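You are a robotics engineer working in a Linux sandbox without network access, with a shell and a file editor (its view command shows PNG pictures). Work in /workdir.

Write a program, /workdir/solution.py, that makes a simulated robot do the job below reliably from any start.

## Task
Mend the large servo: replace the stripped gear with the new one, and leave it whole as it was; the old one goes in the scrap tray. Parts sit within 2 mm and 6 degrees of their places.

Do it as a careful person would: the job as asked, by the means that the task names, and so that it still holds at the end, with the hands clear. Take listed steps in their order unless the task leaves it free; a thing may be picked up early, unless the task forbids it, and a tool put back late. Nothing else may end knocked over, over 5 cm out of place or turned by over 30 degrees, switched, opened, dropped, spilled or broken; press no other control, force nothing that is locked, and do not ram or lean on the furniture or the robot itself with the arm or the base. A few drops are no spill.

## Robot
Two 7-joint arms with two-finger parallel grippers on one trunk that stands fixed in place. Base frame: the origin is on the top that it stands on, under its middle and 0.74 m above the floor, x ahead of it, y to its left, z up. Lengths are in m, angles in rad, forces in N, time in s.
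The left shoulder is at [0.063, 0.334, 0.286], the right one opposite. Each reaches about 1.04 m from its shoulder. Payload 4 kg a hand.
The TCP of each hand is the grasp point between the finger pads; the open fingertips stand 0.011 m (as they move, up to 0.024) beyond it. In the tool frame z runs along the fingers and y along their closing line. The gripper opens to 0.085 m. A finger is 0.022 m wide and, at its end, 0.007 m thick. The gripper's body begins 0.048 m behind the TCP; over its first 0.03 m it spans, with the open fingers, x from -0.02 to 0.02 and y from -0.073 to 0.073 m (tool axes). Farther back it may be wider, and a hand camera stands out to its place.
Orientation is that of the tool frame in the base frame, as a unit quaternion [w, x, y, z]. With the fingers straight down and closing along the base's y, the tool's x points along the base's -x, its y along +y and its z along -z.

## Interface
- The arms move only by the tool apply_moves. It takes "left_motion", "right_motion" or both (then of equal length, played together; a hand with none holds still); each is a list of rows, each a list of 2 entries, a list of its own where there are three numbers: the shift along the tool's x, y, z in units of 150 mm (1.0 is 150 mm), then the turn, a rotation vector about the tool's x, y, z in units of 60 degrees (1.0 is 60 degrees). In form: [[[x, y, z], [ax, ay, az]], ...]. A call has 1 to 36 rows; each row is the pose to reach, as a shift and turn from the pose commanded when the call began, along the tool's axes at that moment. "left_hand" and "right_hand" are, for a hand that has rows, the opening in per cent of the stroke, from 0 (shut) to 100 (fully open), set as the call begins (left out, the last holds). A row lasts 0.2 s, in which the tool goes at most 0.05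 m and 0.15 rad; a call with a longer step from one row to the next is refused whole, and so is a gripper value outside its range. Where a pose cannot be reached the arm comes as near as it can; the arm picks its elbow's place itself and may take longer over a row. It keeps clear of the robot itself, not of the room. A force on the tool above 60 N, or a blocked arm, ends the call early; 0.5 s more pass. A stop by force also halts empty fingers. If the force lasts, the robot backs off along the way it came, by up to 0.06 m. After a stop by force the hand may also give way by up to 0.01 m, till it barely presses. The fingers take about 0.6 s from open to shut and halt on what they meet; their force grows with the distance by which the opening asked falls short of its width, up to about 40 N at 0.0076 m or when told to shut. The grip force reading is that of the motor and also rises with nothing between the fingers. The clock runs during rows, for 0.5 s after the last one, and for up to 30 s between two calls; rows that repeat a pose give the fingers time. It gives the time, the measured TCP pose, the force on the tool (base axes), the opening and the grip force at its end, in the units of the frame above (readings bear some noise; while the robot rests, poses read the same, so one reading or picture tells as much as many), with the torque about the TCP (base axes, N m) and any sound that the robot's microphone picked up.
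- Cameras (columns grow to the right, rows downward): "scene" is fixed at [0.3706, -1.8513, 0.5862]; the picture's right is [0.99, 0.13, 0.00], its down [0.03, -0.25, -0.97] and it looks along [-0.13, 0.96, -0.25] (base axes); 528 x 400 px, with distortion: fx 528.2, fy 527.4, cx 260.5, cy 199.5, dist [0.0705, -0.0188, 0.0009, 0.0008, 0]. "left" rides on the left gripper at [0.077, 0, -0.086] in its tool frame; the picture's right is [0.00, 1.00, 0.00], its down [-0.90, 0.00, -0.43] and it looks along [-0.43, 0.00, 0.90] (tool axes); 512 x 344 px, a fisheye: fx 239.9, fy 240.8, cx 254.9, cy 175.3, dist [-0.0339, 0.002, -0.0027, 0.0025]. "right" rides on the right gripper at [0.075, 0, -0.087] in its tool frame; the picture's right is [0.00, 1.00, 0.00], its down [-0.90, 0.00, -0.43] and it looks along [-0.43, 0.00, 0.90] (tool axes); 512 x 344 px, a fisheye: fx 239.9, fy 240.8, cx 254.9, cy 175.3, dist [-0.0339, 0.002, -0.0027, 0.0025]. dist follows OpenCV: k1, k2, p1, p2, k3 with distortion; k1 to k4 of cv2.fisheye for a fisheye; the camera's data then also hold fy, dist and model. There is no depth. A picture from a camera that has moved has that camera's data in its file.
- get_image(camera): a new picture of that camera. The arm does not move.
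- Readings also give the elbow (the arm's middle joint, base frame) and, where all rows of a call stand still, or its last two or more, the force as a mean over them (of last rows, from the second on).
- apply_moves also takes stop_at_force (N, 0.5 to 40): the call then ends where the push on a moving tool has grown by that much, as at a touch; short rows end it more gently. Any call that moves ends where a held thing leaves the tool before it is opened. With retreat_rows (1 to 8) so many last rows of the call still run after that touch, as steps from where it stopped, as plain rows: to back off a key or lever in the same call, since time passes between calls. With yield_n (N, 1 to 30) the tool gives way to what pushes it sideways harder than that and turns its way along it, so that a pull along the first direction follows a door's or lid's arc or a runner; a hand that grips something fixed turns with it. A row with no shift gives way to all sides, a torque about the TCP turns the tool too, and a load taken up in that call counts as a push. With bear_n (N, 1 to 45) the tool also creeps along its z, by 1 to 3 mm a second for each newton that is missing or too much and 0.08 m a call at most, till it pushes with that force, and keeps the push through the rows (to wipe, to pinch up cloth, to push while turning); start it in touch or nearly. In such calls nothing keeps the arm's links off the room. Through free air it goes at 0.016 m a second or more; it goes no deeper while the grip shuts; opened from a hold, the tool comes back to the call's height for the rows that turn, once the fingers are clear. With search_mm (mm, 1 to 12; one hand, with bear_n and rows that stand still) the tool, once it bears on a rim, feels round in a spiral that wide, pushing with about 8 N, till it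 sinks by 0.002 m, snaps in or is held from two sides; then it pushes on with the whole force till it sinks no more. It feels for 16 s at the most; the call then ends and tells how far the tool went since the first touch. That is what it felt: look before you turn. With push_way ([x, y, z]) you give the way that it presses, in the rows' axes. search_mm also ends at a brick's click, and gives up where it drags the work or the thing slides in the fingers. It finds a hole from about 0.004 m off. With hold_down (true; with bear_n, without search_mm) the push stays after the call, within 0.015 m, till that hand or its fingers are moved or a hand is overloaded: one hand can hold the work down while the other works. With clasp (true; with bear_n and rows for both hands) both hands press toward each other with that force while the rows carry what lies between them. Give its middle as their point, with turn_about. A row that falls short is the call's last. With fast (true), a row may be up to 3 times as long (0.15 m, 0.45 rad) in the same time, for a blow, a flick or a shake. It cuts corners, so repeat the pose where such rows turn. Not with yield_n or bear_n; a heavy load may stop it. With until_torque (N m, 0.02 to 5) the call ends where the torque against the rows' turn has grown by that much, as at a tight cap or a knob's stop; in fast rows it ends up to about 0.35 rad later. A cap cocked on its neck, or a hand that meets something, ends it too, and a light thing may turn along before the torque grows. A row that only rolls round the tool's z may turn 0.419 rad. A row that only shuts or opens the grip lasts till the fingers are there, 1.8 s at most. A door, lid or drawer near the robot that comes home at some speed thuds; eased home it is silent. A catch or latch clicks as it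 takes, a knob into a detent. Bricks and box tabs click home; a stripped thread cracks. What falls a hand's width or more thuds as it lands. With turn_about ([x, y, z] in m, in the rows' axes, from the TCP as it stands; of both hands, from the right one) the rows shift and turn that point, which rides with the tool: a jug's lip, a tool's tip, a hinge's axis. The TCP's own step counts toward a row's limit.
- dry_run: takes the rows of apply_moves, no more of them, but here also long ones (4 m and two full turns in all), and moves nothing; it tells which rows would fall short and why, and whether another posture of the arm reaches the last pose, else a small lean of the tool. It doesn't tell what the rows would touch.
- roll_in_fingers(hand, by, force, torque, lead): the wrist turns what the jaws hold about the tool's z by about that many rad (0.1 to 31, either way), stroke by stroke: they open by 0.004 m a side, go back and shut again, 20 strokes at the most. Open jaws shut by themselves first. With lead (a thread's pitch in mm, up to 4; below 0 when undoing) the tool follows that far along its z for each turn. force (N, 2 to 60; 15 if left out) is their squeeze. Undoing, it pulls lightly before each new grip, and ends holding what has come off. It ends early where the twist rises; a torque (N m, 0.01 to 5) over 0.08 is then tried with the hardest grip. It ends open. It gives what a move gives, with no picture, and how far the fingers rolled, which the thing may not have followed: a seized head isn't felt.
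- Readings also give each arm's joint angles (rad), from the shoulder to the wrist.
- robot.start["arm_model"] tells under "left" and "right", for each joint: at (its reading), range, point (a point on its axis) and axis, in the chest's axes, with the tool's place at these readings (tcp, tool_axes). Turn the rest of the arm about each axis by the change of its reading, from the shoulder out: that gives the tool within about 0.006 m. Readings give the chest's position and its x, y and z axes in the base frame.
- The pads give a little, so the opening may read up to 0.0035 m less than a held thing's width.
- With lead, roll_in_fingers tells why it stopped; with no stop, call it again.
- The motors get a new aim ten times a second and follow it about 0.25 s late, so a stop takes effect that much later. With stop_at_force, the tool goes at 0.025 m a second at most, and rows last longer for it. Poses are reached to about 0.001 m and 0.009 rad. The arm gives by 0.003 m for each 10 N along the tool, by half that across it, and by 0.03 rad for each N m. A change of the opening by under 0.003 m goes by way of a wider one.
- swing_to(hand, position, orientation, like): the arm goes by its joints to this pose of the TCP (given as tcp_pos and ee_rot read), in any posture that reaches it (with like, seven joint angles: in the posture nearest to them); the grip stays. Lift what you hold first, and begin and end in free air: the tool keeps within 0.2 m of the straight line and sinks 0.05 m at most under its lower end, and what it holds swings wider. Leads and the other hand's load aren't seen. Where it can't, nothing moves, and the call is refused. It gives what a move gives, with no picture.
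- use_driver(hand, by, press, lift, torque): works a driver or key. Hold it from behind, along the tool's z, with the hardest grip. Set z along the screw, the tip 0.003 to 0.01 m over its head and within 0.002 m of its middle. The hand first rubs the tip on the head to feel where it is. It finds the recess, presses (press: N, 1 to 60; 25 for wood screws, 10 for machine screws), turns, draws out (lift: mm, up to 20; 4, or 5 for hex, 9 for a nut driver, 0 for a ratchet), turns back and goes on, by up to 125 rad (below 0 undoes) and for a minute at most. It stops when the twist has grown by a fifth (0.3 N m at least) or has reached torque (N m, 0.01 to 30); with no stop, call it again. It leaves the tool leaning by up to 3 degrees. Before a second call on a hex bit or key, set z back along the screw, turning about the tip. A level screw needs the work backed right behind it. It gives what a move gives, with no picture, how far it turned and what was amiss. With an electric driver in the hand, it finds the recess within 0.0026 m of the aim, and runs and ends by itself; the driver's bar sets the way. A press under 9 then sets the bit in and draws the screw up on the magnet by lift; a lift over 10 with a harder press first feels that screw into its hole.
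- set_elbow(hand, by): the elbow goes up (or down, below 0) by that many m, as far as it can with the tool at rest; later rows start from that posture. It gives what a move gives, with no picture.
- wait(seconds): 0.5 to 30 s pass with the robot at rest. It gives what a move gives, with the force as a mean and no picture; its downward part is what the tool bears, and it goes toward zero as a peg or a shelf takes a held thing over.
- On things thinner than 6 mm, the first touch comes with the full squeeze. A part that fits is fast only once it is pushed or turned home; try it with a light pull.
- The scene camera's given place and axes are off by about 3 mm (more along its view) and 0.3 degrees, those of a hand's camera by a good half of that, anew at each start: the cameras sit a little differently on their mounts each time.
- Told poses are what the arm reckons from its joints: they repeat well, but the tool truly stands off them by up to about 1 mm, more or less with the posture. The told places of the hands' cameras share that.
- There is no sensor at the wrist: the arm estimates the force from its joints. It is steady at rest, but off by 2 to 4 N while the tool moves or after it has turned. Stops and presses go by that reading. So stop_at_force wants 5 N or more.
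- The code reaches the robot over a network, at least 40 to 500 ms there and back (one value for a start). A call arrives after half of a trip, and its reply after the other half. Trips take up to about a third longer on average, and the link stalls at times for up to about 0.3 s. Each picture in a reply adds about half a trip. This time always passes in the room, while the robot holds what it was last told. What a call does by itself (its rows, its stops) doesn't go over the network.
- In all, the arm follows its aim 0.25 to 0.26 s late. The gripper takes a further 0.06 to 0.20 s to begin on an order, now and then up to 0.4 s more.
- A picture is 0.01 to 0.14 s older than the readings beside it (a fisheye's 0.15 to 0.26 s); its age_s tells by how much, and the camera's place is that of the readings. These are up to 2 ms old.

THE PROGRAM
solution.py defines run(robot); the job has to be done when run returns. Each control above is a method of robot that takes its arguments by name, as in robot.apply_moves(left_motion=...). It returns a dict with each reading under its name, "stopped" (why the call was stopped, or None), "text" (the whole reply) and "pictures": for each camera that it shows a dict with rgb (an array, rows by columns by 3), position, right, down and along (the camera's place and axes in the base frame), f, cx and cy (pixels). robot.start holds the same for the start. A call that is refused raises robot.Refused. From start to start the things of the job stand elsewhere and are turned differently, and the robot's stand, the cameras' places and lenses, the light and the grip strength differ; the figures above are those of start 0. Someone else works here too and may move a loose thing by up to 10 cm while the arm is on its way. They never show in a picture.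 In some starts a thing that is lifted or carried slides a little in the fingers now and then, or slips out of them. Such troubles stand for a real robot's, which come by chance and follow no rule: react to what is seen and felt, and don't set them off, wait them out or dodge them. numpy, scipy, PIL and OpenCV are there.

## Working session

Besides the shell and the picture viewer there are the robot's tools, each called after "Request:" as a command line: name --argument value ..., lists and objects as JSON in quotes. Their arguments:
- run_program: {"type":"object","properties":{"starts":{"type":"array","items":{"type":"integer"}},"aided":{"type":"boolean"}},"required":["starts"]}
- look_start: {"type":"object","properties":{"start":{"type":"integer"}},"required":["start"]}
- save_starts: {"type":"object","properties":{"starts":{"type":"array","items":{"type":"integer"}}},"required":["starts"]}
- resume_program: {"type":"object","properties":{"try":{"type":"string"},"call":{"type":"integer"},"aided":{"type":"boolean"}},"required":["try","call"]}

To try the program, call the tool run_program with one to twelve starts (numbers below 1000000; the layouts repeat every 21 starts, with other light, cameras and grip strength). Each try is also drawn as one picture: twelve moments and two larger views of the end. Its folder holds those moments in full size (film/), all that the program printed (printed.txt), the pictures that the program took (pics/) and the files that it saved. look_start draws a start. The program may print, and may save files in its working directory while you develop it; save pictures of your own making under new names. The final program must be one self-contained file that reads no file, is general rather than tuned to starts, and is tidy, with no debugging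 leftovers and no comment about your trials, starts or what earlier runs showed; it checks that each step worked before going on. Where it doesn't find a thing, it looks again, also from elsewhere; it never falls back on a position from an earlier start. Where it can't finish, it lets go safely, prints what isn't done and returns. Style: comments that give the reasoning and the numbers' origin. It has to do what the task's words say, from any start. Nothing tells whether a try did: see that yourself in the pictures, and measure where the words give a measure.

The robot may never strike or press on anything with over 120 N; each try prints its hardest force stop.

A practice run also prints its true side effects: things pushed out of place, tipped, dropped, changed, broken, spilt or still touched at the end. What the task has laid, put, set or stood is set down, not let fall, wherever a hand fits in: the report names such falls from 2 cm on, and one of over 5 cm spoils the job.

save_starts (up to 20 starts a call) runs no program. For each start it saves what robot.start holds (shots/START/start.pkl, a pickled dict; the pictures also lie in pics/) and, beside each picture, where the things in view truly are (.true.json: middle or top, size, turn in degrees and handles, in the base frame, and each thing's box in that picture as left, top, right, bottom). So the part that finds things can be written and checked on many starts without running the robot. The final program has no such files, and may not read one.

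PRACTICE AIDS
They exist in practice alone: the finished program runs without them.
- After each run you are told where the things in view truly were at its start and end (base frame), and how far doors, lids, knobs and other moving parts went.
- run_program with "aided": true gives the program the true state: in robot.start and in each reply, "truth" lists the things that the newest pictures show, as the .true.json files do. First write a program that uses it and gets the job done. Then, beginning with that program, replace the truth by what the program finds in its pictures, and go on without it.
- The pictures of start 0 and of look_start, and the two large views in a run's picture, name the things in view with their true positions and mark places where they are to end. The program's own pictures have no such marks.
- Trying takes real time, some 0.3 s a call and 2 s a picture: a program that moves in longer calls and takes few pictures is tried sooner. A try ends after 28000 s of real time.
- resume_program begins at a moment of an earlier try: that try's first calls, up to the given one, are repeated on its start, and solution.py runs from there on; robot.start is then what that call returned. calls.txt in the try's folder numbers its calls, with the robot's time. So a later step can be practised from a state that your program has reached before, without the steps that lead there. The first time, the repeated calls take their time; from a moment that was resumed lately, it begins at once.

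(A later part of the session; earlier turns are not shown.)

```bash
cd /workdir && cat dev/p4_*.py dev/p5_*.py
```

```text
# ======================================================================
# The map of the bench
# ======================================================================

CELL = 0.005
GRID = np.dstack(np.meshgrid(np.arange(-0.2, 0.8, CELL), np.arange(-1.0, 1.0, CELL), 0.0, indexing="ij"))
TALLEST = 0.27                       # the leaflet on its stand
LEVELS = (0.0, 0.01, 0.02, 0.035, 0.05, 0.07, 0.09, 0.12, 0.16, 0.21)
WALL = 9.0


def footprint(points, margin=0.0):
    """The cells under the convex hull of these points."""
    cells = np.round((points[:, :2] - GRID[0, 0, :2]) / CELL).astype(np.int32)[:, ::-1]
    under = cv2.fillConvexPoly(np.zeros(GRID.shape[:2], np.uint8), cv2.convexHull(cells.copy()), 1)
    return cv2.dilate(under, disc(margin / CELL)) > 0


def around(values, outer, inner=0.0):
    """For each cell, the mean of the values between these distances from it."""
    kernel = disc(outer / CELL).astype(np.float32)
    if inner:
        hole = disc(inner / CELL)
        kernel -= np.pad(hole, (len(kernel) - len(hole)) // 2)
    return cv2.filter2D(values.astype(np.float32), -1, kernel / kernel.sum())


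class Bench:
    """How high things may stand on each cell. What hasn't been seen counts as taken."""

    def __init__(self, things):
        self.things = things
        self.pillars = []                # where the robot stands; the arms keep clear of that by its model
        self.ignored = []                # what is no obstacle just now, such as the part being taken
        self.carved = np.full(GRID.shape[:2], TALLEST, np.float32)
        self.indoors = np.zeros(GRID.shape[:2], bool)
        self._state, self._heights = None, {}

    def no_wall_between(self, points):
        self.indoors = footprint(np.vstack([GRID[self.indoors], points]))

    def bare_points(self):
        """Points of the bare top. Before any picture: the strip that the robot itself stands on."""
        bare = self.carved == 0
        if not bare.any():
            bare = footprint(box(0.3, 0.6, 0, 0) + [0.15, 0, 0])
        return GRID[::3, ::3][bare[::3, ::3]]

    def carve(self, view):
        """The air is free wherever the bench's top is seen through it. Gives the cells seen bare."""
        top = cv2.erode((view.likeness("bench") * view.seen > 0.5).astype(np.uint8), disc(1.5))
        _, labels, stats, _ = cv2.connectedComponentsWithStats(top, connectivity=4)
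        # Small green patches are print, such as the squares of a chess diagram.
        top = (top * (stats[:, cv2.CC_STAT_AREA] > 2500)[labels]).astype(np.float32)
        for level in LEVELS[::-1]:
            free = sample(top, view.project(GRID + level * UP)) > 0.99
            self.carved = np.where(free, np.minimum(self.carved, np.float32(level)), self.carved)
        if free.any():
            self.no_wall_between(GRID[free])
        return free

    def known(self, but=()):
        return [thing for thing in self.things if thing.pose is not None and thing not in but]

    def heights(self, radius=0.0):
        """The greatest height of anything unknown within this radius of each cell."""
        state = [self.carved, self.indoors] + [thing.pose for thing in self.things]
        if self._state is None or any(now is not then for now, then in zip(state, self._state)):
            heights = self.carved.copy()
            # Carving leaves a skirt round a thing, so what has a model is taken out of the map.
            for thing in self.known():
                heights[footprint(thing.pose.apply(thing.corners), 0.025)] = 0
            for pillar in self.pillars:
                heights[footprint(pillar + cylinder(0.16, 0, 0))] = 0
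            self._state, self._heights = state, {0: np.where(self.indoors, heights, np.float32(WALL))}
        cells = int(np.ceil(radius / CELL))
        if cells not in self._heights:
            self._heights[cells] = cv2.dilate(self._heights[0], disc(cells))
        return self._heights[cells]

    def headroom(self, centres, radii):
        """How far spheres (..., k, 3) with these k radii are clear of the bench and of all that is on it."""
        cells = np.round((centres[..., :2] - GRID[0, 0, :2]) / CELL).astype(int)
        cells = np.clip(cells, 0, np.array(GRID.shape[:2]) - 1)
        under = [self.heights(radius)[cells[..., k, 0], cells[..., k, 1]] for k, radius in enumerate(radii)]
        gaps = centres[..., 2] - np.stack(under, -1)
        for thing in self.known(but=self.ignored):
            near = np.linalg.norm(centres - thing.place, axis=-1) < thing.radius + radii + 0.04
            local = thing.pose.inverse().apply(centres[near])
            for piece in thing.pieces:       # each by the box round it; its place is good to 2 mm
                outside = local - np.clip(local, piece.min(0), piece.max(0))
                gaps[near] = np.minimum(gaps[near], np.linalg.norm(outside, axis=1) - 0.002)
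        return gaps - radii
# ======================================================================
# The arms
# ======================================================================

STROKE = 0.085                           # full opening
ROW_SHIFT, ROW_TURN = 0.150, np.pi / 3   # the units of a row
MOST_ROWS = 36
CAMERA_IN_TOOL = np.array([0.076, 0.0, -0.087])
SAFE_HEIGHT = TALLEST + 0.05             # with the TCP this high the hand clears everything
# Every part is taken and put straight from this far above: the cover's skirt then clears the
# shaft by 13 mm, and the camera sees the part past the fingertips.
LIFT = 0.05

# The trunk as capsules (end, end, radius), measured in the scene camera's pictures:
# its foot, the two long edges of the plate on it, and the mast that leans backward.
TRUNK = [((0.0, 0.0, 0.0), (0.0, 0.0, 0.045), 0.052),
         ((-0.11, 0.012, 0.093), (0.061, 0.012, 0.093), 0.016),
         ((-0.11, -0.012, 0.093), (0.061, -0.012, 0.093), 0.016),
         ((0.0, 0.0, 0.1), (-0.175, 0.0, 0.8), 0.02)]
SELF_MARGIN = 0.008                      # the arm model is good to 0.006 m


class Trouble(Exception):
    """A step didn't work; it can be tried again after a new look."""


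class Missing(Trouble):
    """A thing wasn't found, though it was looked for from many places."""


def finger_reach(opening):
    """How far the fingertips stand beyond the TCP: they swing on 57 mm links, from
    0.011 m when open to 0.024 m when nearly shut."""
    return min(0.024, np.sqrt(0.05715 ** 2 - (opening / 2 - 0.0049) ** 2) - 0.032)


def hand_spheres(opening):
    """Spheres (x, y, z, radius; tool frame) that cover the hand above its fingertips."""
    half, tip = opening / 2, finger_reach(opening)
    spheres = [(0, 0, -0.075, 0.024), (0, 0, -0.135, 0.042),           # palm, body
               (0, 0, -0.18, 0.042), (0, 0, -0.225, 0.042), (0, 0, -0.27, 0.05),
               (0.083, 0, -0.098, 0.02), (0.055, 0, -0.115, 0.013),    # camera on its stalk
               (-0.04, 0, -0.103, 0.024)]                              # cable box
    for side in (-1, 1):
        spheres += [(0, side * (half + 0.005), tip - 0.036, 0.013),    # finger
                    (0, side * (half + 0.014), tip - 0.06, 0.02),      # knuckles
                    (0, side * 0.048, -0.07, 0.024),
                    (0.058, side * 0.026, -0.15, 0.024)]               # the wrist's sensor bar
    return np.array(spheres)


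def fingertips(opening):
    """Spheres in the four corners of the fingertips."""
    half = opening / 2 + 0.0035
    return np.array(list(itertools.product((-0.008, 0.008), (-half, half), [finger_reach(opening) - 0.003], [0.003])))


def likeness_of_poses(tools, pose):
    """1 for the same pose, falling to 0 at 5 cm or about 45 degrees from it."""
    return (ramp(np.linalg.norm(tools.p - pose.p, axis=1), 0.05, 0)
            * ramp(np.linalg.norm(tools.R - pose.R, axis=(1, 2)), 1.1, 0))


class Arm:
    """One arm, always worked with its elbow up in the plane through base and wrist."""

    def __init__(self, robot, name, bench):
        self.robot, self.name, self.bench = robot, name, bench
        self.other = None
        self.reply = robot.start
        self.pose = self.measured        # the commanded pose, from which rows count
        self.hover = None                # where it came down from
        self.home = None                 # where it waits while the other arm moves
        self.part, self.held = None, None    # what it holds, and that part's pose in the tool frame
        self.sounds = ""
        self.choice, self.shunned = None, []     # the pose last chosen, and those that led to trouble
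        self.mount = np.zeros(3)         # correction of the camera's told place
        model = robot.start["arm_model"][name]
        joints = np.array(model["point"]) + robot.start["chest position"]
        self.limits = np.array(model["range"])
        self.side = -model["axis"][0][2]         # +1 left, -1 right: they mirror each other
        self.shoulder = np.array([joints[0, 0], joints[0, 1], joints[1, 2]])
        self.foot = (self.shoulder * [1, 1, 0], self.shoulder, 0.05)
        self.upper = np.linalg.norm(joints[3] - joints[1])
        self.fore = np.linalg.norm(joints[5] - joints[3])
        self.hand = np.linalg.norm(np.subtract(model["tcp"], model["point"][5]))

    # ---- readings

    def read(self, what):
        return np.array(self.reply[f"{self.name}_{what}"], float)

    @property
    def measured(self):
        return Pose(self.read("tcp_pos"), Rotation.from_quat(np.roll(self.read("ee_rot"), -1)).as_matrix())

    @property
    def width(self):
        return float(np.clip(self.read("grip_width"), 0, STROKE))

    def capsules(self):
        """This arm as the other one's obstacle: at home, where it will be when that one moves."""
        tool, elbow = self.measured, self.read("elbow")
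        if self.home is not None and self.pose is not self.home:
            tool, elbow = self.home, self.solve(self.home[None])[1][0]
        wrist = tool.p - self.hand * tool.axis
        return [(self.foot[0], self.shoulder, 0.056), (self.shoulder, elbow, 0.06), (elbow, wrist, 0.06),
                (wrist, tool.p - 0.08 * tool.axis, 0.1)]

    def load(self, opening):
        """Spheres that keep 10 mm round the fingertips and the held part."""
        spheres = fingertips(opening)
        if self.part is not None:
            corners = self.held.apply(np.vstack([piece[::len(piece) // 8] for piece in self.part.pieces]))
            spheres = np.vstack([spheres, np.c_[corners, np.zeros(len(corners))]])
        return spheres + [0, 0, 0, 0.01]

    # ---- what can be reached, and without touching anything

    def solve(self, tools):
        """Joint angles, elbows and wrists for a row of tool poses."""
        wrist = tools.p - self.hand * tools.axis
        to = wrist - self.shoulder
        bearing = np.arctan2(to[:, 1], to[:, 0])
        cosine = ((to ** 2).sum(1) - self.upper ** 2 - self.fore ** 2) / (2 * self.upper * self.fore)
        bend = np.arccos(np.clip(cosine, -1, 1))
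        pitch = (np.arctan2(np.hypot(to[:, 0], to[:, 1]), to[:, 2])
                 - np.arctan2(self.fore * np.sin(bend), self.upper + self.fore * np.cos(bend)))
        elbow = self.shoulder + self.upper * (turn_z(bearing) @ turn_y(pitch))[:, :, 2]
        # What is left for the wrist is a z-y-z turn; its last joint reads 0 with the camera outward.
        rest = (turn_z(bearing) @ turn_y(pitch + bend)).transpose(0, 2, 1) @ tools.R @ turn_z(np.pi)
        roll = wrap(np.arctan2(rest[:, 1, 2], rest[:, 0, 2]), np.pi)
        rest = turn_z(-roll) @ rest
        nod, twist = np.arctan2(rest[:, 0, 2], rest[:, 2, 2]), np.arctan2(rest[:, 1, 0], rest[:, 1, 1])
        angles = np.stack([-self.side * bearing, pitch, 0 * bend, bend, self.side * roll, nod, self.side * twist], 1)
        return angles, elbow, wrist

    def room(self, tools, opening, load=np.zeros((0, 4))):
        """For a row of tool poses, the least clearance in m; below 0 if it touches or can't be reached."""
        angles, elbow, wrist = self.solve(tools)
        spheres = np.vstack([hand_spheres(opening), load])
        hand = tools[:, None].apply(spheres[:, :3])
        share = np.linspace(0, 1, 7)[None, :, None]
        forearm = wrist[:, None] + share * (elbow - wrist)[:, None]
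        upper_arm = elbow[:, None] + share[:, :4] * (self.shoulder - elbow)[:, None]
        centres, radii = np.concatenate([hand, forearm, upper_arm], 1), np.r_[spheres[:, 3], np.full(11, 0.052)]
        gaps = [distance_to_segment(centres, a, b) - radii - radius for a, b, radius in TRUNK + self.other.capsules()]
        gaps.append(distance_to_segment(hand, *self.foot[:2]) - spheres[:, 3] - 0.055)
        room = np.minimum(np.hstack(gaps).min(1) - SELF_MARGIN, self.bench.headroom(centres, radii).min(1))

        # The elbow wanders a little by itself, so the rolling joints keep more in reserve.
        reserve = np.array([0.3, 0.1, 0.0, 0.025, 0.3, 0.1, 0.3])
        within = (angles > self.limits[:, 0] + reserve) & (angles < self.limits[:, 1] - reserve)
        # Near a stretched elbow, or with a straight wrist rolled aside, small steps need large turns.
        steady = (angles[:, 3] > 0.3) & ((np.abs(angles[:, 5]) > 0.2) | (np.abs(angles[:, 4]) < 0.6))
        return np.where(within.all(1) & steady & (np.abs(angles[:, 4]) < 1.4), room, -1.0)

    def effort(self, tools, opening, way=UP, tips_fit=False):
        """How awkward it is to come to each of these poses from LIFT along the way; inf where it can't be done.

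        tips_fit: the fingertips' room is known otherwise (the models are too coarse within the servo or the tray).
        """
        room = np.min([self.room(tools.shifted(back * way), opening) for back in (0, LIFT / 2, LIFT)], 0)
        tips = fingertips(opening)
        free = tips_fit | (self.bench.headroom(tools[:, None].apply(tips[:, :3]), tips[:, 3]).min(1) > 0)
        angles = self.solve(tools)[0]
        cost = (4 * (np.pi - tools.tilt) + 2 * ramp(room, 0.015, 0) + ramp(np.abs(angles[:, 6]), 1.6, 2.8)
                + ramp(angles[:, 3], self.limits[3, 1] - 0.12, self.limits[3, 1]))
        return np.where(free & (room > 0), cost, np.inf)

    def distance(self, tools):
        """How far these poses are from the present one, in m; a radian of twist counts as 0.1 m."""
        twist = self.solve(tools)[0][:, 6] - self.solve(self.pose[None])[0][0, 6]
        return np.linalg.norm(tools.p - self.pose.p, axis=1) + 0.1 * np.abs(twist)

    # ---- ways through free air

    def _state(self, pose, near=0.0):
        """A pose as (x, y, z, twist, tilt about x, tilt about y). The twist counts from the
        arm's own bearing, so a straight line in these numbers never winds the wrist past its end."""
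        tilt = tip_over(-pose.axis)
        level = Pose(pose.p, turn(-tilt) @ pose.R)
        to = pose.p - self.hand * pose.axis - self.shoulder
        return np.r_[pose.p, near + wrap(level.yaw - np.arctan2(to[1], to[0]) - near), tilt[:2]]

    def _poses(self, states):
        tilt = turn(np.c_[states[:, 4:], np.zeros(len(states))])
        to = states[:, :3] + self.hand * tilt[:, :, 2] - self.shoulder
        return Pose(states[:, :3], tilt @ turn_z(states[:, 3] + np.arctan2(to[:, 1], to[:, 0])) @ FINGERS_DOWN)

    def _along(self, corners, shift, angle):
        """Poses along straight lines between states, in steps of this shift and angle at most."""
        states = []
        for a, b in zip(corners, corners[1:]):
            axes = self._poses(np.linspace(a, b, 9)).R
            swing = 8 * np.linalg.norm(turn_of(axes[1:] @ axes[:-1].transpose(0, 2, 1)), axis=1).max()
            count = int(np.ceil(max(np.linalg.norm(b[:3] - a[:3]) / shift, swing / angle, 1)))
            states.append(np.linspace(a, b, count + 1)[1:])
        return self._poses(np.vstack(states))

    def _plan(self, goal, opening):
        """The shortest clear way: straight, else up, across and down, if need be round a corner."""
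        a, b = self._state(self.pose, -self.side * self.read("joint angles")[6]), self._state(goal)
        ways = [[a, b]]
        top = max(a[2], b[2])
        asides = [(0, 0)] + [(r * np.cos(t), r * np.sin(t)) for r in (0.08, 0.16, 0.3, 0.4) for t in all_round(8)]
        for height in {top, top + 0.03, top + 0.07, max(top, 0.24), max(top, SAFE_HEIGHT + 0.02)}:
            over_a, over_b = np.r_[a[:2], height, a[3:]], np.r_[b[:2], height, b[3:]]
            for aside, turned in itertools.product(asides, (0.5, 0.0, 1.0)):
                corner = np.r_[(a[:2] + b[:2]) / 2 + aside, height, a[3:] + turned * (b[3:] - a[3:])]
                ways.append([a, over_a, corner, over_b, b])
        ways.sort(key=lambda way: np.linalg.norm(np.diff(way, axis=0) * [1, 1, 1, 0.1, 0.1, 0.1], axis=1).sum())

        load = self.load(opening)
        # Where an end itself is tight, the way may be as tight near that end, but no tighter.
        ends = [min(self.room(end[None], opening, load)[0], 0) - 0.002 for end in (self.pose, goal)]
        for way in ways:
            way = [a] + ([state for last, state in zip(way, way[1:]) if not np.allclose(state, last)] or [b])
            tools = self._along(way, 0.012, 0.12)
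            need = np.zeros(len(tools.p))
            need[:10] = ends[0] * (ends[0] < -1)     # it may begin with a joint in its reserve
            for end, room in zip((a, b), ends):
                near = np.linalg.norm(tools.p[:, :2] - end[:2], axis=1) < 0.005
                need[near] = np.minimum(need[near], room)
            if (self.room(tools, opening, load) >= need).all():
                return way
        return None

    # ---- moving

    def _play(self, poses, opening=None, **options):
        """One call of apply_moves through these poses. Gives the reason if something stopped it."""
        back = self.pose.inverse()
        options[f"{self.name}_motion"] = [[(step.p / ROW_SHIFT).tolist(), (turn_of(step.R) / ROW_TURN).tolist()]
                                          for step in (back * pose for pose in poses)]
        if opening is not None:
            options[f"{self.name}_hand"] = float(np.clip(100 * opening / STROKE, 0, 100))
        try:
            self.reply = self.other.reply = self.robot.apply_moves(**options)
        except self.robot.Refused as refusal:
            raise Trouble(f"a move was refused ({refusal})")
        self.sounds += "".join(line for line in self.reply["text"].split("\n") if line.startswith("heard"))
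        stop = self.reply["stopped"] or ""
        short = "out of reach" in self.reply["text"]
        if "on the row's line" in stop:
            way = unit(poses[-1].p - self.pose.p)
            self.pose = Pose(self.pose.p + way * (way @ (self.measured.p - self.pose.p)), poses[-1].R)
        else:
            self.pose = self.measured if stop or short else poses[-1]
        # The thinnest things ever held are a gear's disc and the shaft's tip, at 6 mm; a bare pin has 3 mm.
        if self.part is not None and self.width < 0.0045:
            part, self.part = self.part, None
            part.last_pose = self.measured * self.held
            raise Trouble(f"the {part.name} slipped out of the fingers")
        if short:
            raise Trouble("the arm fell short of a pose")
        return stop

    def _follow(self, poses, opening=None):
        for first in range(0, len(poses), MOST_ROWS):
            stop = self._play(poses[first:first + MOST_ROWS], None if first else opening)
            if stop:
                raise Trouble(f"a move was cut short ({stop})")

    def _line(self, goal, step):
        shift, swing = goal.p - self.pose.p, turn_of(goal.R @ self.pose.R.T)
        count = int(np.clip(np.ceil(max(np.linalg.norm(shift) / step, np.linalg.norm(swing) / 0.1)), 1, MOST_ROWS))
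        return [Pose(self.pose.p + shift * k / count, turn(swing * k / count) @ self.pose.R)
                for k in range(1, count + 1)]

    def slide(self, goal, step=0.012):
        """A straight move, with step metres a row."""
        self._follow(self._line(goal, step))

    def feel(self, depth, force=6.0, step=0.002, way=UP):
        """Go this far down the way, or till a touch. True if it touched."""
        return bool(self._play(self._line(self.pose.shifted(-depth * way), step), stop_at_force=force))

    def search(self):
        """Feel round for the hole, pressing downward."""
        self._play([self.pose] * 5, bear_n=10, search_mm=4, push_way=(self.pose.R.T @ -UP).tolist())

    def set_fingers(self, opening):
        self._follow([self.pose] * 3, opening)

    def travel(self, goal, opening=None):
        """Go through free air, once the other arm is at home. False if there is no clear way."""
        way = self._plan(goal, max(self.width, opening or 0.0))
        if way is None:
            return False
        if goal is not self.home:
            self.other.go_home()
        # A part is carried at 0.1 m/s, an empty hand goes at nearly the rows' limit.
        # Two still rows let it settle, as a picture may be a quarter of a second old.
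        self.hover = None
        poses = list(self._along(way, 0.04 if self.part is None else 0.02, 0.135))
        self._follow(poses + [goal] * 2, opening if abs((opening or 0) - self.width) > 0.003 else None)
        if np.linalg.norm(self.read("elbow") - self.solve(goal[None])[1][0]) > 0.09:
            self.reply = self.other.reply = self.robot.set_elbow(hand=self.name, by=0.2)
        self.hover = goal
        return True

    def back_off(self):
        """Go back up to where the last travel ended."""
        if self.hover is None or self.pose is self.hover:
            return
        if self.part is not None and self.part.snaps and self.pose.p[2] > DECK:
            # The shaft comes along with the wheel for 5 mm, till its gear meets the cover. A jerk
            # there would loosen the cover too, so what snaps is drawn off at 4 mm/s.
            self.slide(self.pose.raised(0.011), 0.0008)
        self.slide(self.hover, 0.012 if self.part is None else 0.005)
        self.hover = None

    def travel_to_best(self, tools, costs, opening=None):
        """Go to the cheapest of these poses that there is a way to. Gives its index, or None."""
        costs = costs + 2 * self.distance(tools)
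        for pose in self.shunned:
            costs += 4 * likeness_of_poses(tools, pose)
        for _ in range(8):
            index = np.argmin(costs)
            if not np.isfinite(costs[index]):
                break
            self.choice = tools[index]
            if self.travel(tools[index], opening):
                return index
            costs += likeness_of_poses(tools, tools[index])
            costs[index] = np.inf
        return None

    def shun_last_choice(self):
        """After trouble, so that the same thing isn't simply done again."""
        if self.choice is not None:
            self.shunned.append(self.choice)
        self.choice = None

    def stations(self, bearings, radius):
        """Poses high over the bench, with the camera outward; bearings above 0 are to the arm's own side."""
        yaws = self.side * np.radians(bearings)
        return Pose(self.foot[0] + radius * turn_z(yaws)[..., 0] + SAFE_HEIGHT * UP, tool_down(yaws))

    def choose_home(self):
        """As far round to its own side as the room has been seen to be free, with 3 cm to spare."""
        stations = self.stations(np.arange(75, -1, -15), 0.35)
        roomy = self.room(stations, STROKE, hand_spheres(STROKE)[:8] + [0, 0, 0, 0.03]) > 0
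        self.home = stations[np.argmax(roomy)] if roomy.any() else self.pose

    def go_home(self):
        if self.home is not None and self.pose is not self.home and not self.travel(self.home):
            raise Trouble(f"the {self.name} arm finds no way out")
```

```bash
cd /workdir && cat dev/p6_*.py
```

```text
# ======================================================================
# Finding things
# ======================================================================

def presence(views, colour, level):
    """For each cell, how much of this colour the views show at this height over it; near views count most."""
    total, weights = 0.0, 2.0
    for view in views:
        points = GRID + level * UP
        pixels = view.project(points)
        weight = sample(view.seen, pixels) / ((points - view.position) ** 2).sum(2) ** 1.5
        total, weights = total + weight * sample(view.likeness(colour), pixels), weights + weight
    return total / weights


def peak(score, least):
    """The place that scores highest, or None if even that is under the least."""
    return GRID.reshape(-1, 3)[np.argmax(score)] if score.max() > least else None


def resting(thing, spot, R):
    """The thing turned like this, with its middle over the spot and its lowest point at the spot's height."""
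    return Pose(spot - (R @ thing.middle) * [1, 1, 0] - (thing.corners @ R[2]).min() * UP, R)


def lowest(thing, pose):
    return pose.apply(thing.corners)[:, 2].min()


class Scout:
    """Takes the pictures, keeps the map up to date and finds the things."""

    def __init__(self, robot, bench, arms):
        self.robot, self.bench, self.arms = robot, bench, arms
        self.views, self.bare = [], []   # the newest views, and the cells that the last three showed bare

    def look(self, arm):
        picture = self.robot.get_image(camera=arm.name)["pictures"][arm.name]
        view = View(picture, arm.measured, arm.width, arm.mount, self.bench.bare_points(),
                    TRUNK + [arm.foot, arm.other.foot])
        self.views, self.bare = self.views[-11:] + [view], self.bare[-2:] + [self.bench.carve(view)]
        return view

    def survey(self):
        """Both hands look at the bench from high up, and find out where they can wait."""
        # No wall stands in the robot, or between its arms and where its hands are.
        self.bench.pillars = [0 * UP] + [arm.foot[0] for arm in self.arms]
        for arm in self.arms:
            self.bench.no_wall_between(arm.foot[0] + cylinder(0.28, 0, 0))
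            self.bench.no_wall_between(arm.stations(0, 0.3).p + cylinder(0.24, 0, 0))
            self.bench.no_wall_between(arm.pose.p + cylinder(0.22, 0, 0))
        # The arm on whose side both hands stand has to make way first.
        order = sorted(self.arms, key=lambda arm: -arm.side * (arm.pose.p[1] + arm.other.pose.p[1]))
        for arm in order:
            arm.travel(arm.stations(0, 0.3), STROKE)
        for arm in order:
            self.look(arm)
        for arm in order:
            arm.choose_home()
        for arm in order:
            if arm.travel(arm.stations(-60, 0.28)):
                self.look(arm)

    def look_at(self, arm, point, earlier=()):
        """A close view of the point, from another side than the earlier ones. None if there is none."""
        yaw, lean, away, aside = combinations(all_round(12), (0, -0.25, 0.25, 0.6), (0.085, 0.13, 0.2, 0.3),
                                              ((0, 0), (0.06, 0), (0, 0.07), (0, -0.07)))
        axes = tool_down(yaw, lean)
        tools = Pose(point - Pose(0 * UP, axes).apply(np.c_[aside, away]), axes)
        sights = unit(tools.apply(CAMERA_IN_TOOL) - point)
        rays = point + sights[:, None] * np.linspace(0.03, 0.15, 7)[:, None]
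        hidden = self.bench.headroom(rays, np.full(7, 0.008)) < 0
        for a, b, radius in TRUNK + [arm.foot, arm.other.foot]:
            hidden |= distance_to_segment(rays, a, b) < radius + 0.01
        cost = 12 * away + 3 * np.abs(lean) + 12 * np.hypot(*aside.T) + 2 * hidden.any(1) + 0.5 * hidden.sum(1)
        for view in earlier:
            apart = np.linalg.norm(sights - unit(view.position - point), axis=1)
            cost += 2 * ramp(apart, 0.6, 0) + 2 * ramp(np.abs(wrap(yaw - view.tool.yaw)), np.pi / 2, 0)
        opening = STROKE if arm.part is None else None
        cost[arm.room(tools, STROKE, arm.load(opening or arm.width)) < 0.005] = np.inf
        return None if arm.travel_to_best(tools, cost, opening) is None else self.look(arm)

    def look_round(self, point, count):
        """So many close views of the point, by the first arm that gets there."""
        views = []
        for arm in self.arms:
            while len(views) < count and (view := self.look_at(arm, point, views)):
                views.append(view)
        return views

    def search(self, thing, near, views, score, inspect):
        """Inspect the places that score best, and look from ever farther off till one passes."""
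        lookouts = GRID[::30, ::30][self.bench.indoors[::30, ::30]]
        lookouts = [near * [1, 1, 0], *lookouts[np.argsort(np.linalg.norm(lookouts - near, axis=1))[:12]]]
        tried, fresh = [], []
        while len(tried) < 12:
            # The pictures of parts on the leaflet lie on something tall.
            likely = (ramp(around(self.bench.heights() < 0.13, 0.1), 0.3, 0.7)
                      * ramp(np.linalg.norm(GRID - near, axis=2), 1.5, 0.1))
            for spot in tried:
                likely[np.linalg.norm(GRID - spot, axis=2) < 0.03] *= 0.35
            # A faint spot is worth a close look only once the wide looks have shown nothing better.
            spot = peak(score(views) * likely, 0.2 + 0.015 * len(lookouts)) if views else None
            if spot is not None:
                tried.append(spot)
                thing.pose = inspect(spot)
                if thing.pose is not None:
                    return
            elif lookouts:
                views = fresh = fresh[-1:] + self.look_round(lookouts.pop(0) + 0.07 * UP, 1)
            else:
                break
        raise Missing(f"the {thing.name} is nowhere to be seen")

    def best_fit(self, views, thing, guesses, leeway, doubt=lambda pose: 0.0):
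        """Fit the most promising guesses. Gives the best pose and its agreement with the views."""
        guesses = sorted(guesses, key=lambda pose: doubt(pose) - agreement(views, thing, pose))[:8]
        poses = [fit_thing(views, thing, pose, leeway) for pose in guesses]
        best = max(poses, key=lambda pose: agreement(views, thing, pose) - doubt(pose))
        return best, agreement(views, thing, best)

    def find_servo(self, servo, cover, wheel):
        """A red box with blue round it, and a yellow wheel that tells its ends apart."""
        members = [(cover, cover.seat), (wheel, wheel.seat)]

        def score(views):
            red = around(presence(views, "red", 0.065), 0.025)
            return 4 * red * ramp(around(presence(views, "blue", 0.005), 0.06), 0.02, 0.12)

        def inspect(spot):
            self.arms.sort(key=lambda arm: abs(np.linalg.norm(spot - arm.foot[0]) - 0.45))
            views = self.look_round(spot + 0.065 * UP, 2)
            if len(views) < 2:
                return None
            poses = [fit(views, members, Pose(spot, turn_z(yaw)), ON_A_LEVEL, 0.015) for yaw in all_round(8)]
            scores = [min(agreement(views, part, pose * seat) for part, seat in members) for pose in poses]
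            return poses[np.argmax(scores)] if max(scores) > 0.45 else None

        self.search(servo, np.array([0.2, 0.0, 0.0]), self.views, score, inspect)

    def calibrate(self, arm, servo, cover, wheel):
        """Seen from three sides, the servo shows both where it is and how the camera really sits."""
        point = servo.pose.p + 0.065 * UP
        views = [view for view in self.views
                 if view.mount is arm.mount and np.linalg.norm(view.tool.p - point) < 0.12]
        while len(views) < 3 and (view := self.look_at(arm, point, views)):
            views.append(view)
        if len(views) < 2:
            raise Trouble("the servo can't be seen from near")
        servo.pose = fit(views, [(cover, cover.seat), (wheel, wheel.seat)], servo.pose, ON_A_LEVEL, mount=arm.mount)

    def find_tray(self, tray, near, views=()):
        def score(views):
            steel = presence(views, tray.colour, 0.012)
            return around(steel, 0.035) - 1.5 * around(steel, 0.085, 0.07)

        def inspect(spot):
            views = [view.past(self.bench.known(), 0.012) for view in self.look_round(spot + 0.06 * UP, 2)]
            if len(views) < 2:
                return None
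            pose, match = self.best_fit(views, tray, [Pose(spot, turn_z(yaw / 2)) for yaw in all_round(8)], ON_A_LEVEL)
            return pose if match > 0.7 else None

        self.search(tray, near, views, score, inspect)

    def part_score(self, views, part, floor=0.0):
        """For each cell, how much it looks like a patch of the part's colour and size."""
        level = floor + part.middle[2] + 0.003
        like = presence([view.past(self.hiding(part), level) for view in views], part.colour, level)
        return around(like, 0.8 * part.half_width) - 1.5 * around(like, part.radius + 0.02, part.radius + 0.008)

    def hiding(self, thing):
        """The known things that may hide this one. The tray hides only what can't be told from its steel."""
        return [other for other in self.bench.known(but=[thing]) if thing.colour == "plain" or other.colour != "steel"]

    def find_part(self, part, near, views=()):
        self.search(part, near, views, lambda some: self.part_score(some, part), lambda spot: self.inspect(part, spot))

    def inspect(self, part, spot):
        """How the part lies within 4 cm of this spot, by three close views; None if it isn't there."""
        floor = spot[2]
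        views = self.look_round(spot + 0.01 * UP, 3)
        if len(views) < 2:
            return None
        spot = peak(self.part_score(views, part, floor) * (np.linalg.norm((GRID - spot)[..., :2], axis=2) < 0.04), 0.15)
        if spot is None:
            return None
        views = [view.past(self.hiding(part), floor + part.middle[2]) for view in views]
        if part.round:
            turns = [turn_z(yaw) @ turn_y(tilt) for yaw in all_round(6) for tilt in (0.7, 1.57, 2.1)]
            turns += [np.eye(3), turn_y(np.pi)]
        else:
            turns = [turn_z(yaw / 4) @ R for yaw in all_round(3) for R in Rotation.create_group("O").as_matrix()]
        rim = np.abs(np.linalg.norm(GRID - spot, axis=2) - part.radius - 0.01) < CELL
        alone = ramp(np.any(self.bare[-len(views):], 0)[rim].mean(), 0.6, 0.85)
        was = part.last_pose.R if part.last_pose else np.eye(3)

        def doubt(pose):
            """From above, upright and upside down look much alike; but nothing sinks into what
            bears it, and with bare bench all round it, it has nothing else to lie on."""
            height = lowest(part, pose) - floor
            change = pose.tilt if part.round else np.linalg.norm(turn_of(pose.R @ was.T))
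            return 0.005 * change + 0.2 * ramp(height, -0.002, -0.008) + 0.2 * alone * ramp(height, 0.003, 0.009)

        pose, match = self.best_fit(views, part, [resting(part, spot + floor * UP, R) for R in turns], ANY_WAY, doubt)
        if match < 0.65:
            return None
        if part.round:       # its turn doesn't show, and is taken to be what it was
            pose.R = was @ turn(tip_over(was.T @ pose.axis))
        # A free fit is good to about 7 degrees and 3 mm, so within 0.2 rad and 5 mm it stands on the bench.
        if pose.tilt < 0.2 and pose.p[2] < 0.005:
            pose = fit_thing(views, part, resting(part, pose.p * [1, 1, 0], turn_z(pose.yaw)), ON_A_LEVEL)
        return pose

    def confirm(self, arm, thing):
        """Look whether the thing still lies where it is believed to, and refine that."""
        view = self.look(arm).past(self.hiding(thing), thing.place[2])
        if view.agreement(thing, thing.pose)[1] < 0.5:
            return True          # it is hidden from here; the fingers will tell
        pose = fit_thing([view], thing, thing.pose, ON_A_LEVEL, reach=0.006)
        if agreement([view], thing, pose) > 0.68:
            thing.pose = pose
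            return True
        thing.lose()
        return False
```

```bash
cd /workdir && cat dev/p7_*.py
```

```text
# ======================================================================
# The job
# ======================================================================

CLEARANCE = 0.02         # the fingers come down this much wider than what they take


def pinch(spot, yaws, leans, cants=0.0):
    """Tool poses that have the end of the pads over the spot, and their lowest corner at its height.

    The pads (22 mm wide) touch 4 mm from their end, and the more they lean the nearer to their
    low corner. A cant tips the closing line itself, and one open finger comes down by it.
    """
    aside = -0.007 * np.clip(leans / 0.6, -1, 1)
    rise = (0.011 - np.abs(aside)) * np.abs(np.sin(leans)) + 0.004 * np.cos(leans) + 0.008 * np.abs(cants)
    touch = np.c_[aside, 0 * aside, np.full(len(aside), finger_reach(0.02) - 0.004)]
    axes = turn_z(yaws) @ turn(np.multiply.outer(cants, [1.0, 0.0, 0.0])) @ tool_down(0.0, leans)
    return (Pose(spot, axes) * Pose(-touch)).raised(rise)


def upright_grasps(part, any_way=False):
    """Tool poses, in the part's frame, that hold it as it goes on the servo.

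    To be pressed home it is held within 20 degrees of its axis. Only to get it out of a tight
    place the hand may lean till the camera or the wrist nears the bench.
    """
    leans = np.arange(-4, 7) * 0.175 if any_way else np.arange(-2, 3) * 0.175
    yaws, leans, cants, along = combinations(all_round((48 if any_way else 24) if part.round else 2), leans,
                                             (0, 0.22, -0.22) if any_way else (0,),
                                             (0,) if part.round else (0, 0.012, -0.012))
    return pinch(np.outer(along, [1, 0, 0]) + part.tips * UP, yaws, leans, cants)


def apart(a, b):
    """The distance between two poses, seen from above."""
    return np.linalg.norm((a.p - b.p)[..., :2], axis=-1)


class Job:
    def __init__(self, robot):
        self.servo, self.tray = make_servo(), make_tray()
        self.wheel, self.cover, self.output, self.stripped, self.new = self.parts = make_parts()
        for part in self.parts[:4]:
            part.seated = True
        self.bench = Bench([self.servo, self.tray, *self.parts])
        left, right = self.arms = [Arm(robot, name, self.bench) for name in ("left", "right")]
        left.other, right.other = right, left
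        self.scout = Scout(robot, self.bench, self.arms)
        self.groping = False             # a middle gear is being felt for on the deck

    @property
    def main(self):
        """The arm that does all work on the servo; the other one only fetches and carries."""
        return self.arms[0]

    def seat(self, part):
        return self.servo.pose * part.seat

    def seats(self, part):
        """What was taken off goes back turned as it was; the new gear may go on any way round."""
        return self.seat(part) * Pose(0 * UP, turn_z(all_round(24 if part is self.new else 1)))

    # ---- choosing grasps

    def effort(self, arm, part, tools, width, on_seat):
        # Held off its middle, a part is more easily twisted out of true.
        if not on_seat:
            return arm.effort(tools, min(width + CLEARANCE, STROKE), -tools.axis) + 50 * apart(tools, part.pose)
        effort = arm.effort(tools, width + CLEARANCE, tips_fit=True) + 50 * apart(tools, self.seat(part))
        if part in (self.stripped, self.new):
            # The middle gear has the motor's pinion on one side and a pin on the other:
            # the fingers fit in only across the servo, within 15 degrees.
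            effort[np.abs(tools.R[:, :, 1] @ self.servo.pose.R[:, 0]) > 0.27] = np.inf
        return effort

    def grasps_to_move(self, arm, part):
        """Any way to get hold of it: grasps in its frame, their efforts, and the width held."""
        if part.pose.tilt < 0.9:
            grasps, width = upright_grasps(part, any_way=not part.seated), part.grip
            if self.groping:             # just over the deck, and wide enough for a gear at its edge
                grasps, width = grasps.raised(0.002 - part.tips), 0.036
            efforts = self.effort(arm, part, part.pose * grasps, width, part.seated)
            if part.seated or np.isfinite(efforts).any():
                return grasps, efforts + 2 * (np.pi - grasps.tilt) + 8 * np.abs(grasps.R[:, 2, 1]), width
        # It has toppled: close along a level line across its axis, so that a lean of the hand rights it.
        if part.round:
            across = np.cross(part.pose.axis, UP)
            yaws = np.arctan2(across[1], across[0]) + np.pi / 2 + all_round(2 if np.linalg.norm(across) > 0.4 else 24)
            width = 2 * part.radius
        else:
            side = int(abs(part.pose.R[2, 1]) < 0.7)
            yaws = np.arctan2(part.pose.R[1, side], part.pose.R[0, side]) + np.pi / 2 + all_round(2)
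            width = 2 * part.corners[:, side].max()
        yaws, leans = combinations(yaws, np.linspace(-0.75, 1.2, 14))
        floor = max(part.place[2] - 0.006, lowest(part, part.pose) + 0.002, 0.002)
        tools = pinch(np.r_[part.place[:2], floor], yaws, leans)
        grasps = part.pose.inverse() * tools
        righting = np.arctan2(grasps.R[:, 2, 0], -grasps.R[:, 2, 2])
        return grasps, self.effort(arm, part, tools, width, False) + 4 * (righting - 0.2) ** 2 + 2 * leans ** 2, width

    def grasps_to_mount(self, part):
        """Grasps with which the main arm can both take it and seat it, their efforts, and the width held."""
        grasps = upright_grasps(part)
        self.bench.ignored = [other for other in self.parts if other.seated] + [part]     # those above will be off
        at_seat = np.min([self.effort(self.main, part, seat * grasps, part.grip, True) for seat in self.seats(part)], 0)
        self.bench.ignored = [part]
        return grasps, self.effort(self.main, part, part.pose * grasps, part.grip, False) + 2 * at_seat, part.grip

    # ---- taking

    def locate(self, part):
        """Find the part again if it was lost."""
        self.bench.ignored = [part]
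        if part.pose is not None:
            return
        seat = self.seat(part)
        over_servo = apart(part.last_pose, self.servo.pose) < 0.06 and part.last_pose.p[2] > 0.04
        # A plain gear can't be told from the dark grey deck by its colour, so it is felt for there, once.
        self.groping = over_servo and part.colour == "plain" and not self.groping
        if self.groping:
            part.pose, part.seated = seat, True
        elif over_servo and part.colour != "plain":
            part.seated = True
            part.pose = self.scout.inspect(part, seat.p - 0.003 * UP)
            part.seated = part.pose is not None and part.pose.tilt < 0.2 and apart(part.pose, seat) < 0.004
        if part.pose is None:
            self.scout.find_part(part, part.last_pose.p)

    def pick(self, arm, part, grasps, efforts, width):
        opening = min(width + CLEARANCE, STROKE)
        # From its seat a part is drawn straight up; elsewhere the hand comes and goes along its fingers.
        tools = part.pose * grasps
        ways = np.where(part.seated, UP, -tools.axis)
        index = arm.travel_to_best(tools.shifted(LIFT * ways), efforts, opening)
        if index is None:
            raise Trouble(f"there is no clear way to the {part.name}")
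        if part.seated:
            self.scout.look(arm)         # for a fresh sight of the free places
        elif not self.scout.confirm(arm, part):
            raise Trouble(f"the {part.name} is no longer where it was")
        tool = part.pose * grasps[index]
        arm.slide(tool.shifted(0.03 * ways[index]))
        arm.feel(0.03, force=10, step=0.005, way=ways[index])
        amiss = None
        if np.linalg.norm(arm.measured.p - tool.p) > 0.003:
            amiss = f"the fingers met something on their way to the {part.name}"
        else:
            arm.set_fingers(0)
            # The pads give, so the opening may read up to 3.5 mm less.
            if not (0.005 if self.groping else max(width - 0.004, 0.005)) < arm.width < width + 0.003:
                amiss = f"the fingers shut to {1000 * arm.width:.1f} mm, which isn't the {part.name}"
        arm.held = arm.measured.inverse() * part.pose
        arm.held = arm.held.shifted([0, -arm.held.apply(part.middle)[1], 0])     # the fingers centre it
        part.lose()
        if amiss:
            arm.set_fingers(opening)
            raise Trouble(amiss)
        arm.part, self.groping = part, False
        arm.back_off()

    def take(self, part, arms):
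        """Have the part in hand, by the first of these arms that can get it. Gives that arm."""
        for arm in arms:
            if arm.part is part:
                return arm
        self.locate(part)
        for arm in arms:
            grasps, efforts, width = self.grasps_to_move(arm, part)
            if np.isfinite(efforts).any():
                self.pick(arm, part, grasps, efforts, width)
                return arm
        part.lose()                      # new views may show more room round it
        raise Trouble(f"neither hand can get at the {part.name}")

    # ---- putting

    def parking_spots(self, part, arms):
        """Places with room for the part and the fingers that were just seen bare and that these arms reach."""
        bare = np.any(self.scout.bare, 0) & (self.bench.headroom(GRID[:, :, None] + 0.008 * UP, np.zeros(1))[..., 0] > 0)
        clear = CELL * ndimage.distance_transform_edt(bare)[::4, ::4]
        spots, clear = GRID[::4, ::4][clear > part.radius + 0.012], clear[clear > part.radius + 0.012]
        cost = 10 * np.linalg.norm(spots - self.servo.pose.p, axis=1) + 2 * ramp(clear - part.radius, 0.035, 0.012)
        best = np.argsort(cost)[:200]
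        spots, cost = spots[best], cost[best]
        for arm in arms if len(spots) else ():
            reach = [np.isfinite(arm.effort(Pose(spots + 0.03 * UP, tool_down(yaw)), STROKE)) for yaw in all_round(4)]
            cost += 10 * ramp(np.sum(reach, 0), 3, 0)
        best = np.argsort(cost)[:20]
        return spots[best], cost[best]

    def landings(self, arm, spots, costs):
        """Tool poses that set the held part down on one of the spots, as upright as can be, and their efforts."""
        part, held = arm.part, arm.held
        upright = np.arctan2(held.axis[0], -held.axis[2])
        leans = np.r_[np.linspace(np.clip(upright, -0.75, 1.3), 0, 6), -0.2, 0.2, -0.4, 0.4, 0.7]
        spot, yaw, lean = combinations(range(len(spots)), arm.pose.yaw + all_round(12), np.unique(leans.round(2)))
        axes = Pose(0 * UP, tool_down(yaw, lean))
        tips = fingertips(arm.width)
        bottom = np.minimum(axes[:, None].apply(held.apply(part.corners))[..., 2].min(1),
                            axes[:, None].apply(tips[:, :3])[..., 2].min(1) - 0.005)
        tools = axes.shifted(spots[spot] - axes.apply(held.apply(part.middle)) * [1, 1, 0]).raised(-bottom)
        efforts = arm.effort(tools, min(arm.width + CLEARANCE, STROKE), tips_fit=True)
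        return tools, efforts + costs[spot] + 15 * np.abs(lean - upright)

    def lay_down(self, arm, spots, costs, into=None):
        """Set the held part down by touch. False if none of the spots can be reached."""
        if not len(spots):
            return False
        tools, efforts = self.landings(arm, spots, costs)
        index = arm.travel_to_best(tools.raised(LIFT), efforts)
        if index is None:
            return False
        if into is not None and not self.scout.confirm(arm, into):
            raise Trouble(f"the {into.name} is no longer where it was")
        if not arm.feel(LIFT - 0.012, force=10, step=0.005):
            arm.feel(0.02)
        if arm.measured.p[2] > tools[index].p[2] + 0.014:
            raise Trouble(f"the {arm.part.name} met something above its place")
        part, pose = arm.part, arm.measured * arm.held
        part.pose = resting(part, pose.apply(part.middle) * [1, 1, 0], turn_z(pose.yaw))
        if pose.tilt > 0.25 and into is None:
            part.lose()                  # it may come to rest either way
        self.let_go(arm)
        return True

    def let_go(self, arm):
        arm.part = None
        arm.set_fingers(min(arm.width + CLEARANCE, STROKE))
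        arm.back_off()
        self.bench.ignored = []

    def park(self, arm, taker):
        if not self.lay_down(arm, *self.parking_spots(arm.part, {arm, taker})):
            self.scout.look_at(arm, self.servo.pose.p + 0.12 * UP, self.scout.views[-2:])
            raise Trouble(f"there is no free place for the {arm.part.name}")

    def insert(self, arm, part, goal):
        """Lower the held part onto its pin or shaft till it is home."""
        def home():
            # Anywhere but on its pin a gear stands 12 mm or more too high; the rest is left for
            # a part that has slid in the fingers. A gear runs free, and the others snap.
            return arm.measured.p[2] - goal.p[2] < 0.006 and ("snap" in arm.sounds or not part.snaps)

        arm.sounds = ""
        above = goal.raised(part.engages + 0.004)
        arm.feel(arm.pose.p[2] - above.p[2], force=10, step=0.005)
        # The arm stops up to 1 mm off its aim, and reads that well.
        aim = arm.pose.shifted((above.p - arm.measured.p) * [1, 1, 0])
        arm.slide(aim)
        for _ in range(5):
            arm.feel(arm.pose.p[2] - goal.p[2] + 0.005)
            if home() and arm.measured.p[2] - goal.p[2] < 0.0015:
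                return
            arm.search()
            if home():
                return
            # The cover catches three times (on the shaft's tip, its shoulder and the deck's edge),
            # and feeling round drags it aside, so each time it starts from the middle again.
            arm.slide(aim.raised(arm.measured.p[2] + 0.001 - aim.p[2]), 0.002)
        raise Trouble(f"the {part.name} doesn't go home")

    # ---- the steps; each gives True once it is done, and is called again till then

    def find_servo(self):
        if self.servo.pose is None:
            self.scout.survey()
            self.scout.find_servo(self.servo, self.cover, self.wheel)
        efforts = [sum(self.effort(arm, part, self.seat(part) * upright_grasps(part), part.grip, True).min()
                       for part in self.parts[:4]) for arm in self.arms]
        if not np.isfinite(min(efforts)):
            self.servo.lose()
            raise Trouble("neither arm can work on the servo")
        # Changing the arm costs new pictures, so the other one has to be clearly better.
        if efforts[1] + 2 < efforts[0]:
            self.arms.reverse()
        for part in self.parts[:4]:
            part.pose = self.seat(part)
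        return True

    def measure_servo(self):
        self.scout.calibrate(self.main, self.servo, self.cover, self.wheel)
        for part in self.parts[:4]:
            part.pose = self.seat(part)
        return True

    def find_loose_things(self):
        views = self.scout.views
        if self.tray.pose is None:
            self.scout.find_tray(self.tray, self.servo.pose.p, views)
        self.scout.find_part(self.new, self.servo.pose.p, views)
        return True

    def lay_ready(self, part):
        """Have the part stand on the bench, where the main arm can take it to its seat."""
        if all(arm.part is None for arm in self.arms):
            self.locate(part)
            standing = part.pose.tilt < 0.01 and abs(part.pose.p[2]) < 0.001
            if standing and np.isfinite(self.grasps_to_mount(part)[1]).any():
                return True
        self.park(self.take(part, self.arms), self.main)
        return False

    def scrap(self, part):
        if self.tray.pose is None:
            self.scout.find_tray(self.tray, self.tray.last_pose.p)
        # Its floor measures 92 by 72 mm; the open fingers need 25 mm on either side.
        offsets = np.array(list(itertools.product((0, -0.02, 0.02), (0, -0.01, 0.01), [TRAY_FLOOR])))
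        grasps = self.tray.pose.raised(TRAY_FLOOR) * upright_grasps(part)
        arms = sorted(self.arms, key=lambda arm: np.isinf(arm.effort(grasps, 0.03, tips_fit=True)).all())
        arm = self.take(part, arms)
        if self.lay_down(arm, self.tray.pose.apply(offsets), 100 * np.hypot(*offsets[:, :2].T), self.tray):
            return True
        self.park(arm, arm.other)
        return False

    def mount(self, part):
        # After a failed attempt the part is still in hand. It is then set down and taken anew,
        # which also puts it straight if it had slid in the fingers.
        if not self.lay_ready(part):
            return False
        arm = self.main
        self.pick(arm, part, *self.grasps_to_mount(part))
        tools = self.seats(part) * arm.held.inverse()
        index = arm.travel_to_best(tools.raised(LIFT), self.effort(arm, part, tools, part.grip, True))
        if index is None:
            raise Trouble("there is no clear way to the servo")
        self.insert(arm, part, tools[index])
        part.pose, part.seated = self.seat(part), True
        self.let_go(arm)
        return True

    def clear_away(self):
        """Set down whatever is still held, and take the hands away."""
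        for arm in self.arms:
            if arm.part is not None:
                self.park(arm, arm)
        for arm in self.arms:
            arm.go_home()
        return True

    def persist(self, step, *parts):
        last = "it doesn't come to lie as it should"
        for arm in self.arms:
            arm.choice, arm.shunned = None, []
        for _ in range(10):
            try:
                for arm in self.arms:
                    if arm.part is None and arm.width < 0.005:     # shut, maybe on a pin
                        arm.set_fingers(CLEARANCE)
                    arm.back_off()
                if step(*parts):
                    return
            except Missing:
                raise
            except Trouble as trouble:
                print(f"Trying again: {trouble}.")
                last = trouble
                for arm in self.arms:
                    arm.shun_last_choice()
        raise Trouble(last)

    def mend(self):
        """Gives a line for each thing that isn't done."""
        # Everything is found before the servo is opened. The rest follows the leaflet.
        steps = [("finding the servo", self.find_servo),
                 ("measuring the servo's place", self.measure_servo),
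                 ("finding the tray and the new gear", self.find_loose_things)]
        steps += [(f"taking off the {part.name}", self.lay_ready, part) for part in self.parts[:3]]
        steps += [("putting the stripped gear in the tray", self.scrap, self.stripped)]
        steps += [(f"fitting the {part.name}", self.mount, part) for part in (self.new, *self.parts[2::-1])]
        undone = []
        while steps:
            what, step, *parts = steps.pop(0)
            try:
                self.persist(step, *parts)
            except Trouble as trouble:
                undone.append(f"{what} ({trouble})")
                # An old gear that is off its pin but lost is no reason to leave the servo open.
                if not (step == self.scrap and isinstance(trouble, Missing)):
                    break
        undone += [what for what, *_ in steps]
        try:
            self.persist(self.clear_away)
        except Trouble as trouble:
            undone.append(f"taking the hands away ({trouble})")
        return undone


def run(robot):
    undone = Job(robot).mend()
    for line in undone:
        print(f"Not done: {line}.")
    if not undone:
        print("The servo is mended, and the stripped gear lies in the scrap tray.")
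```

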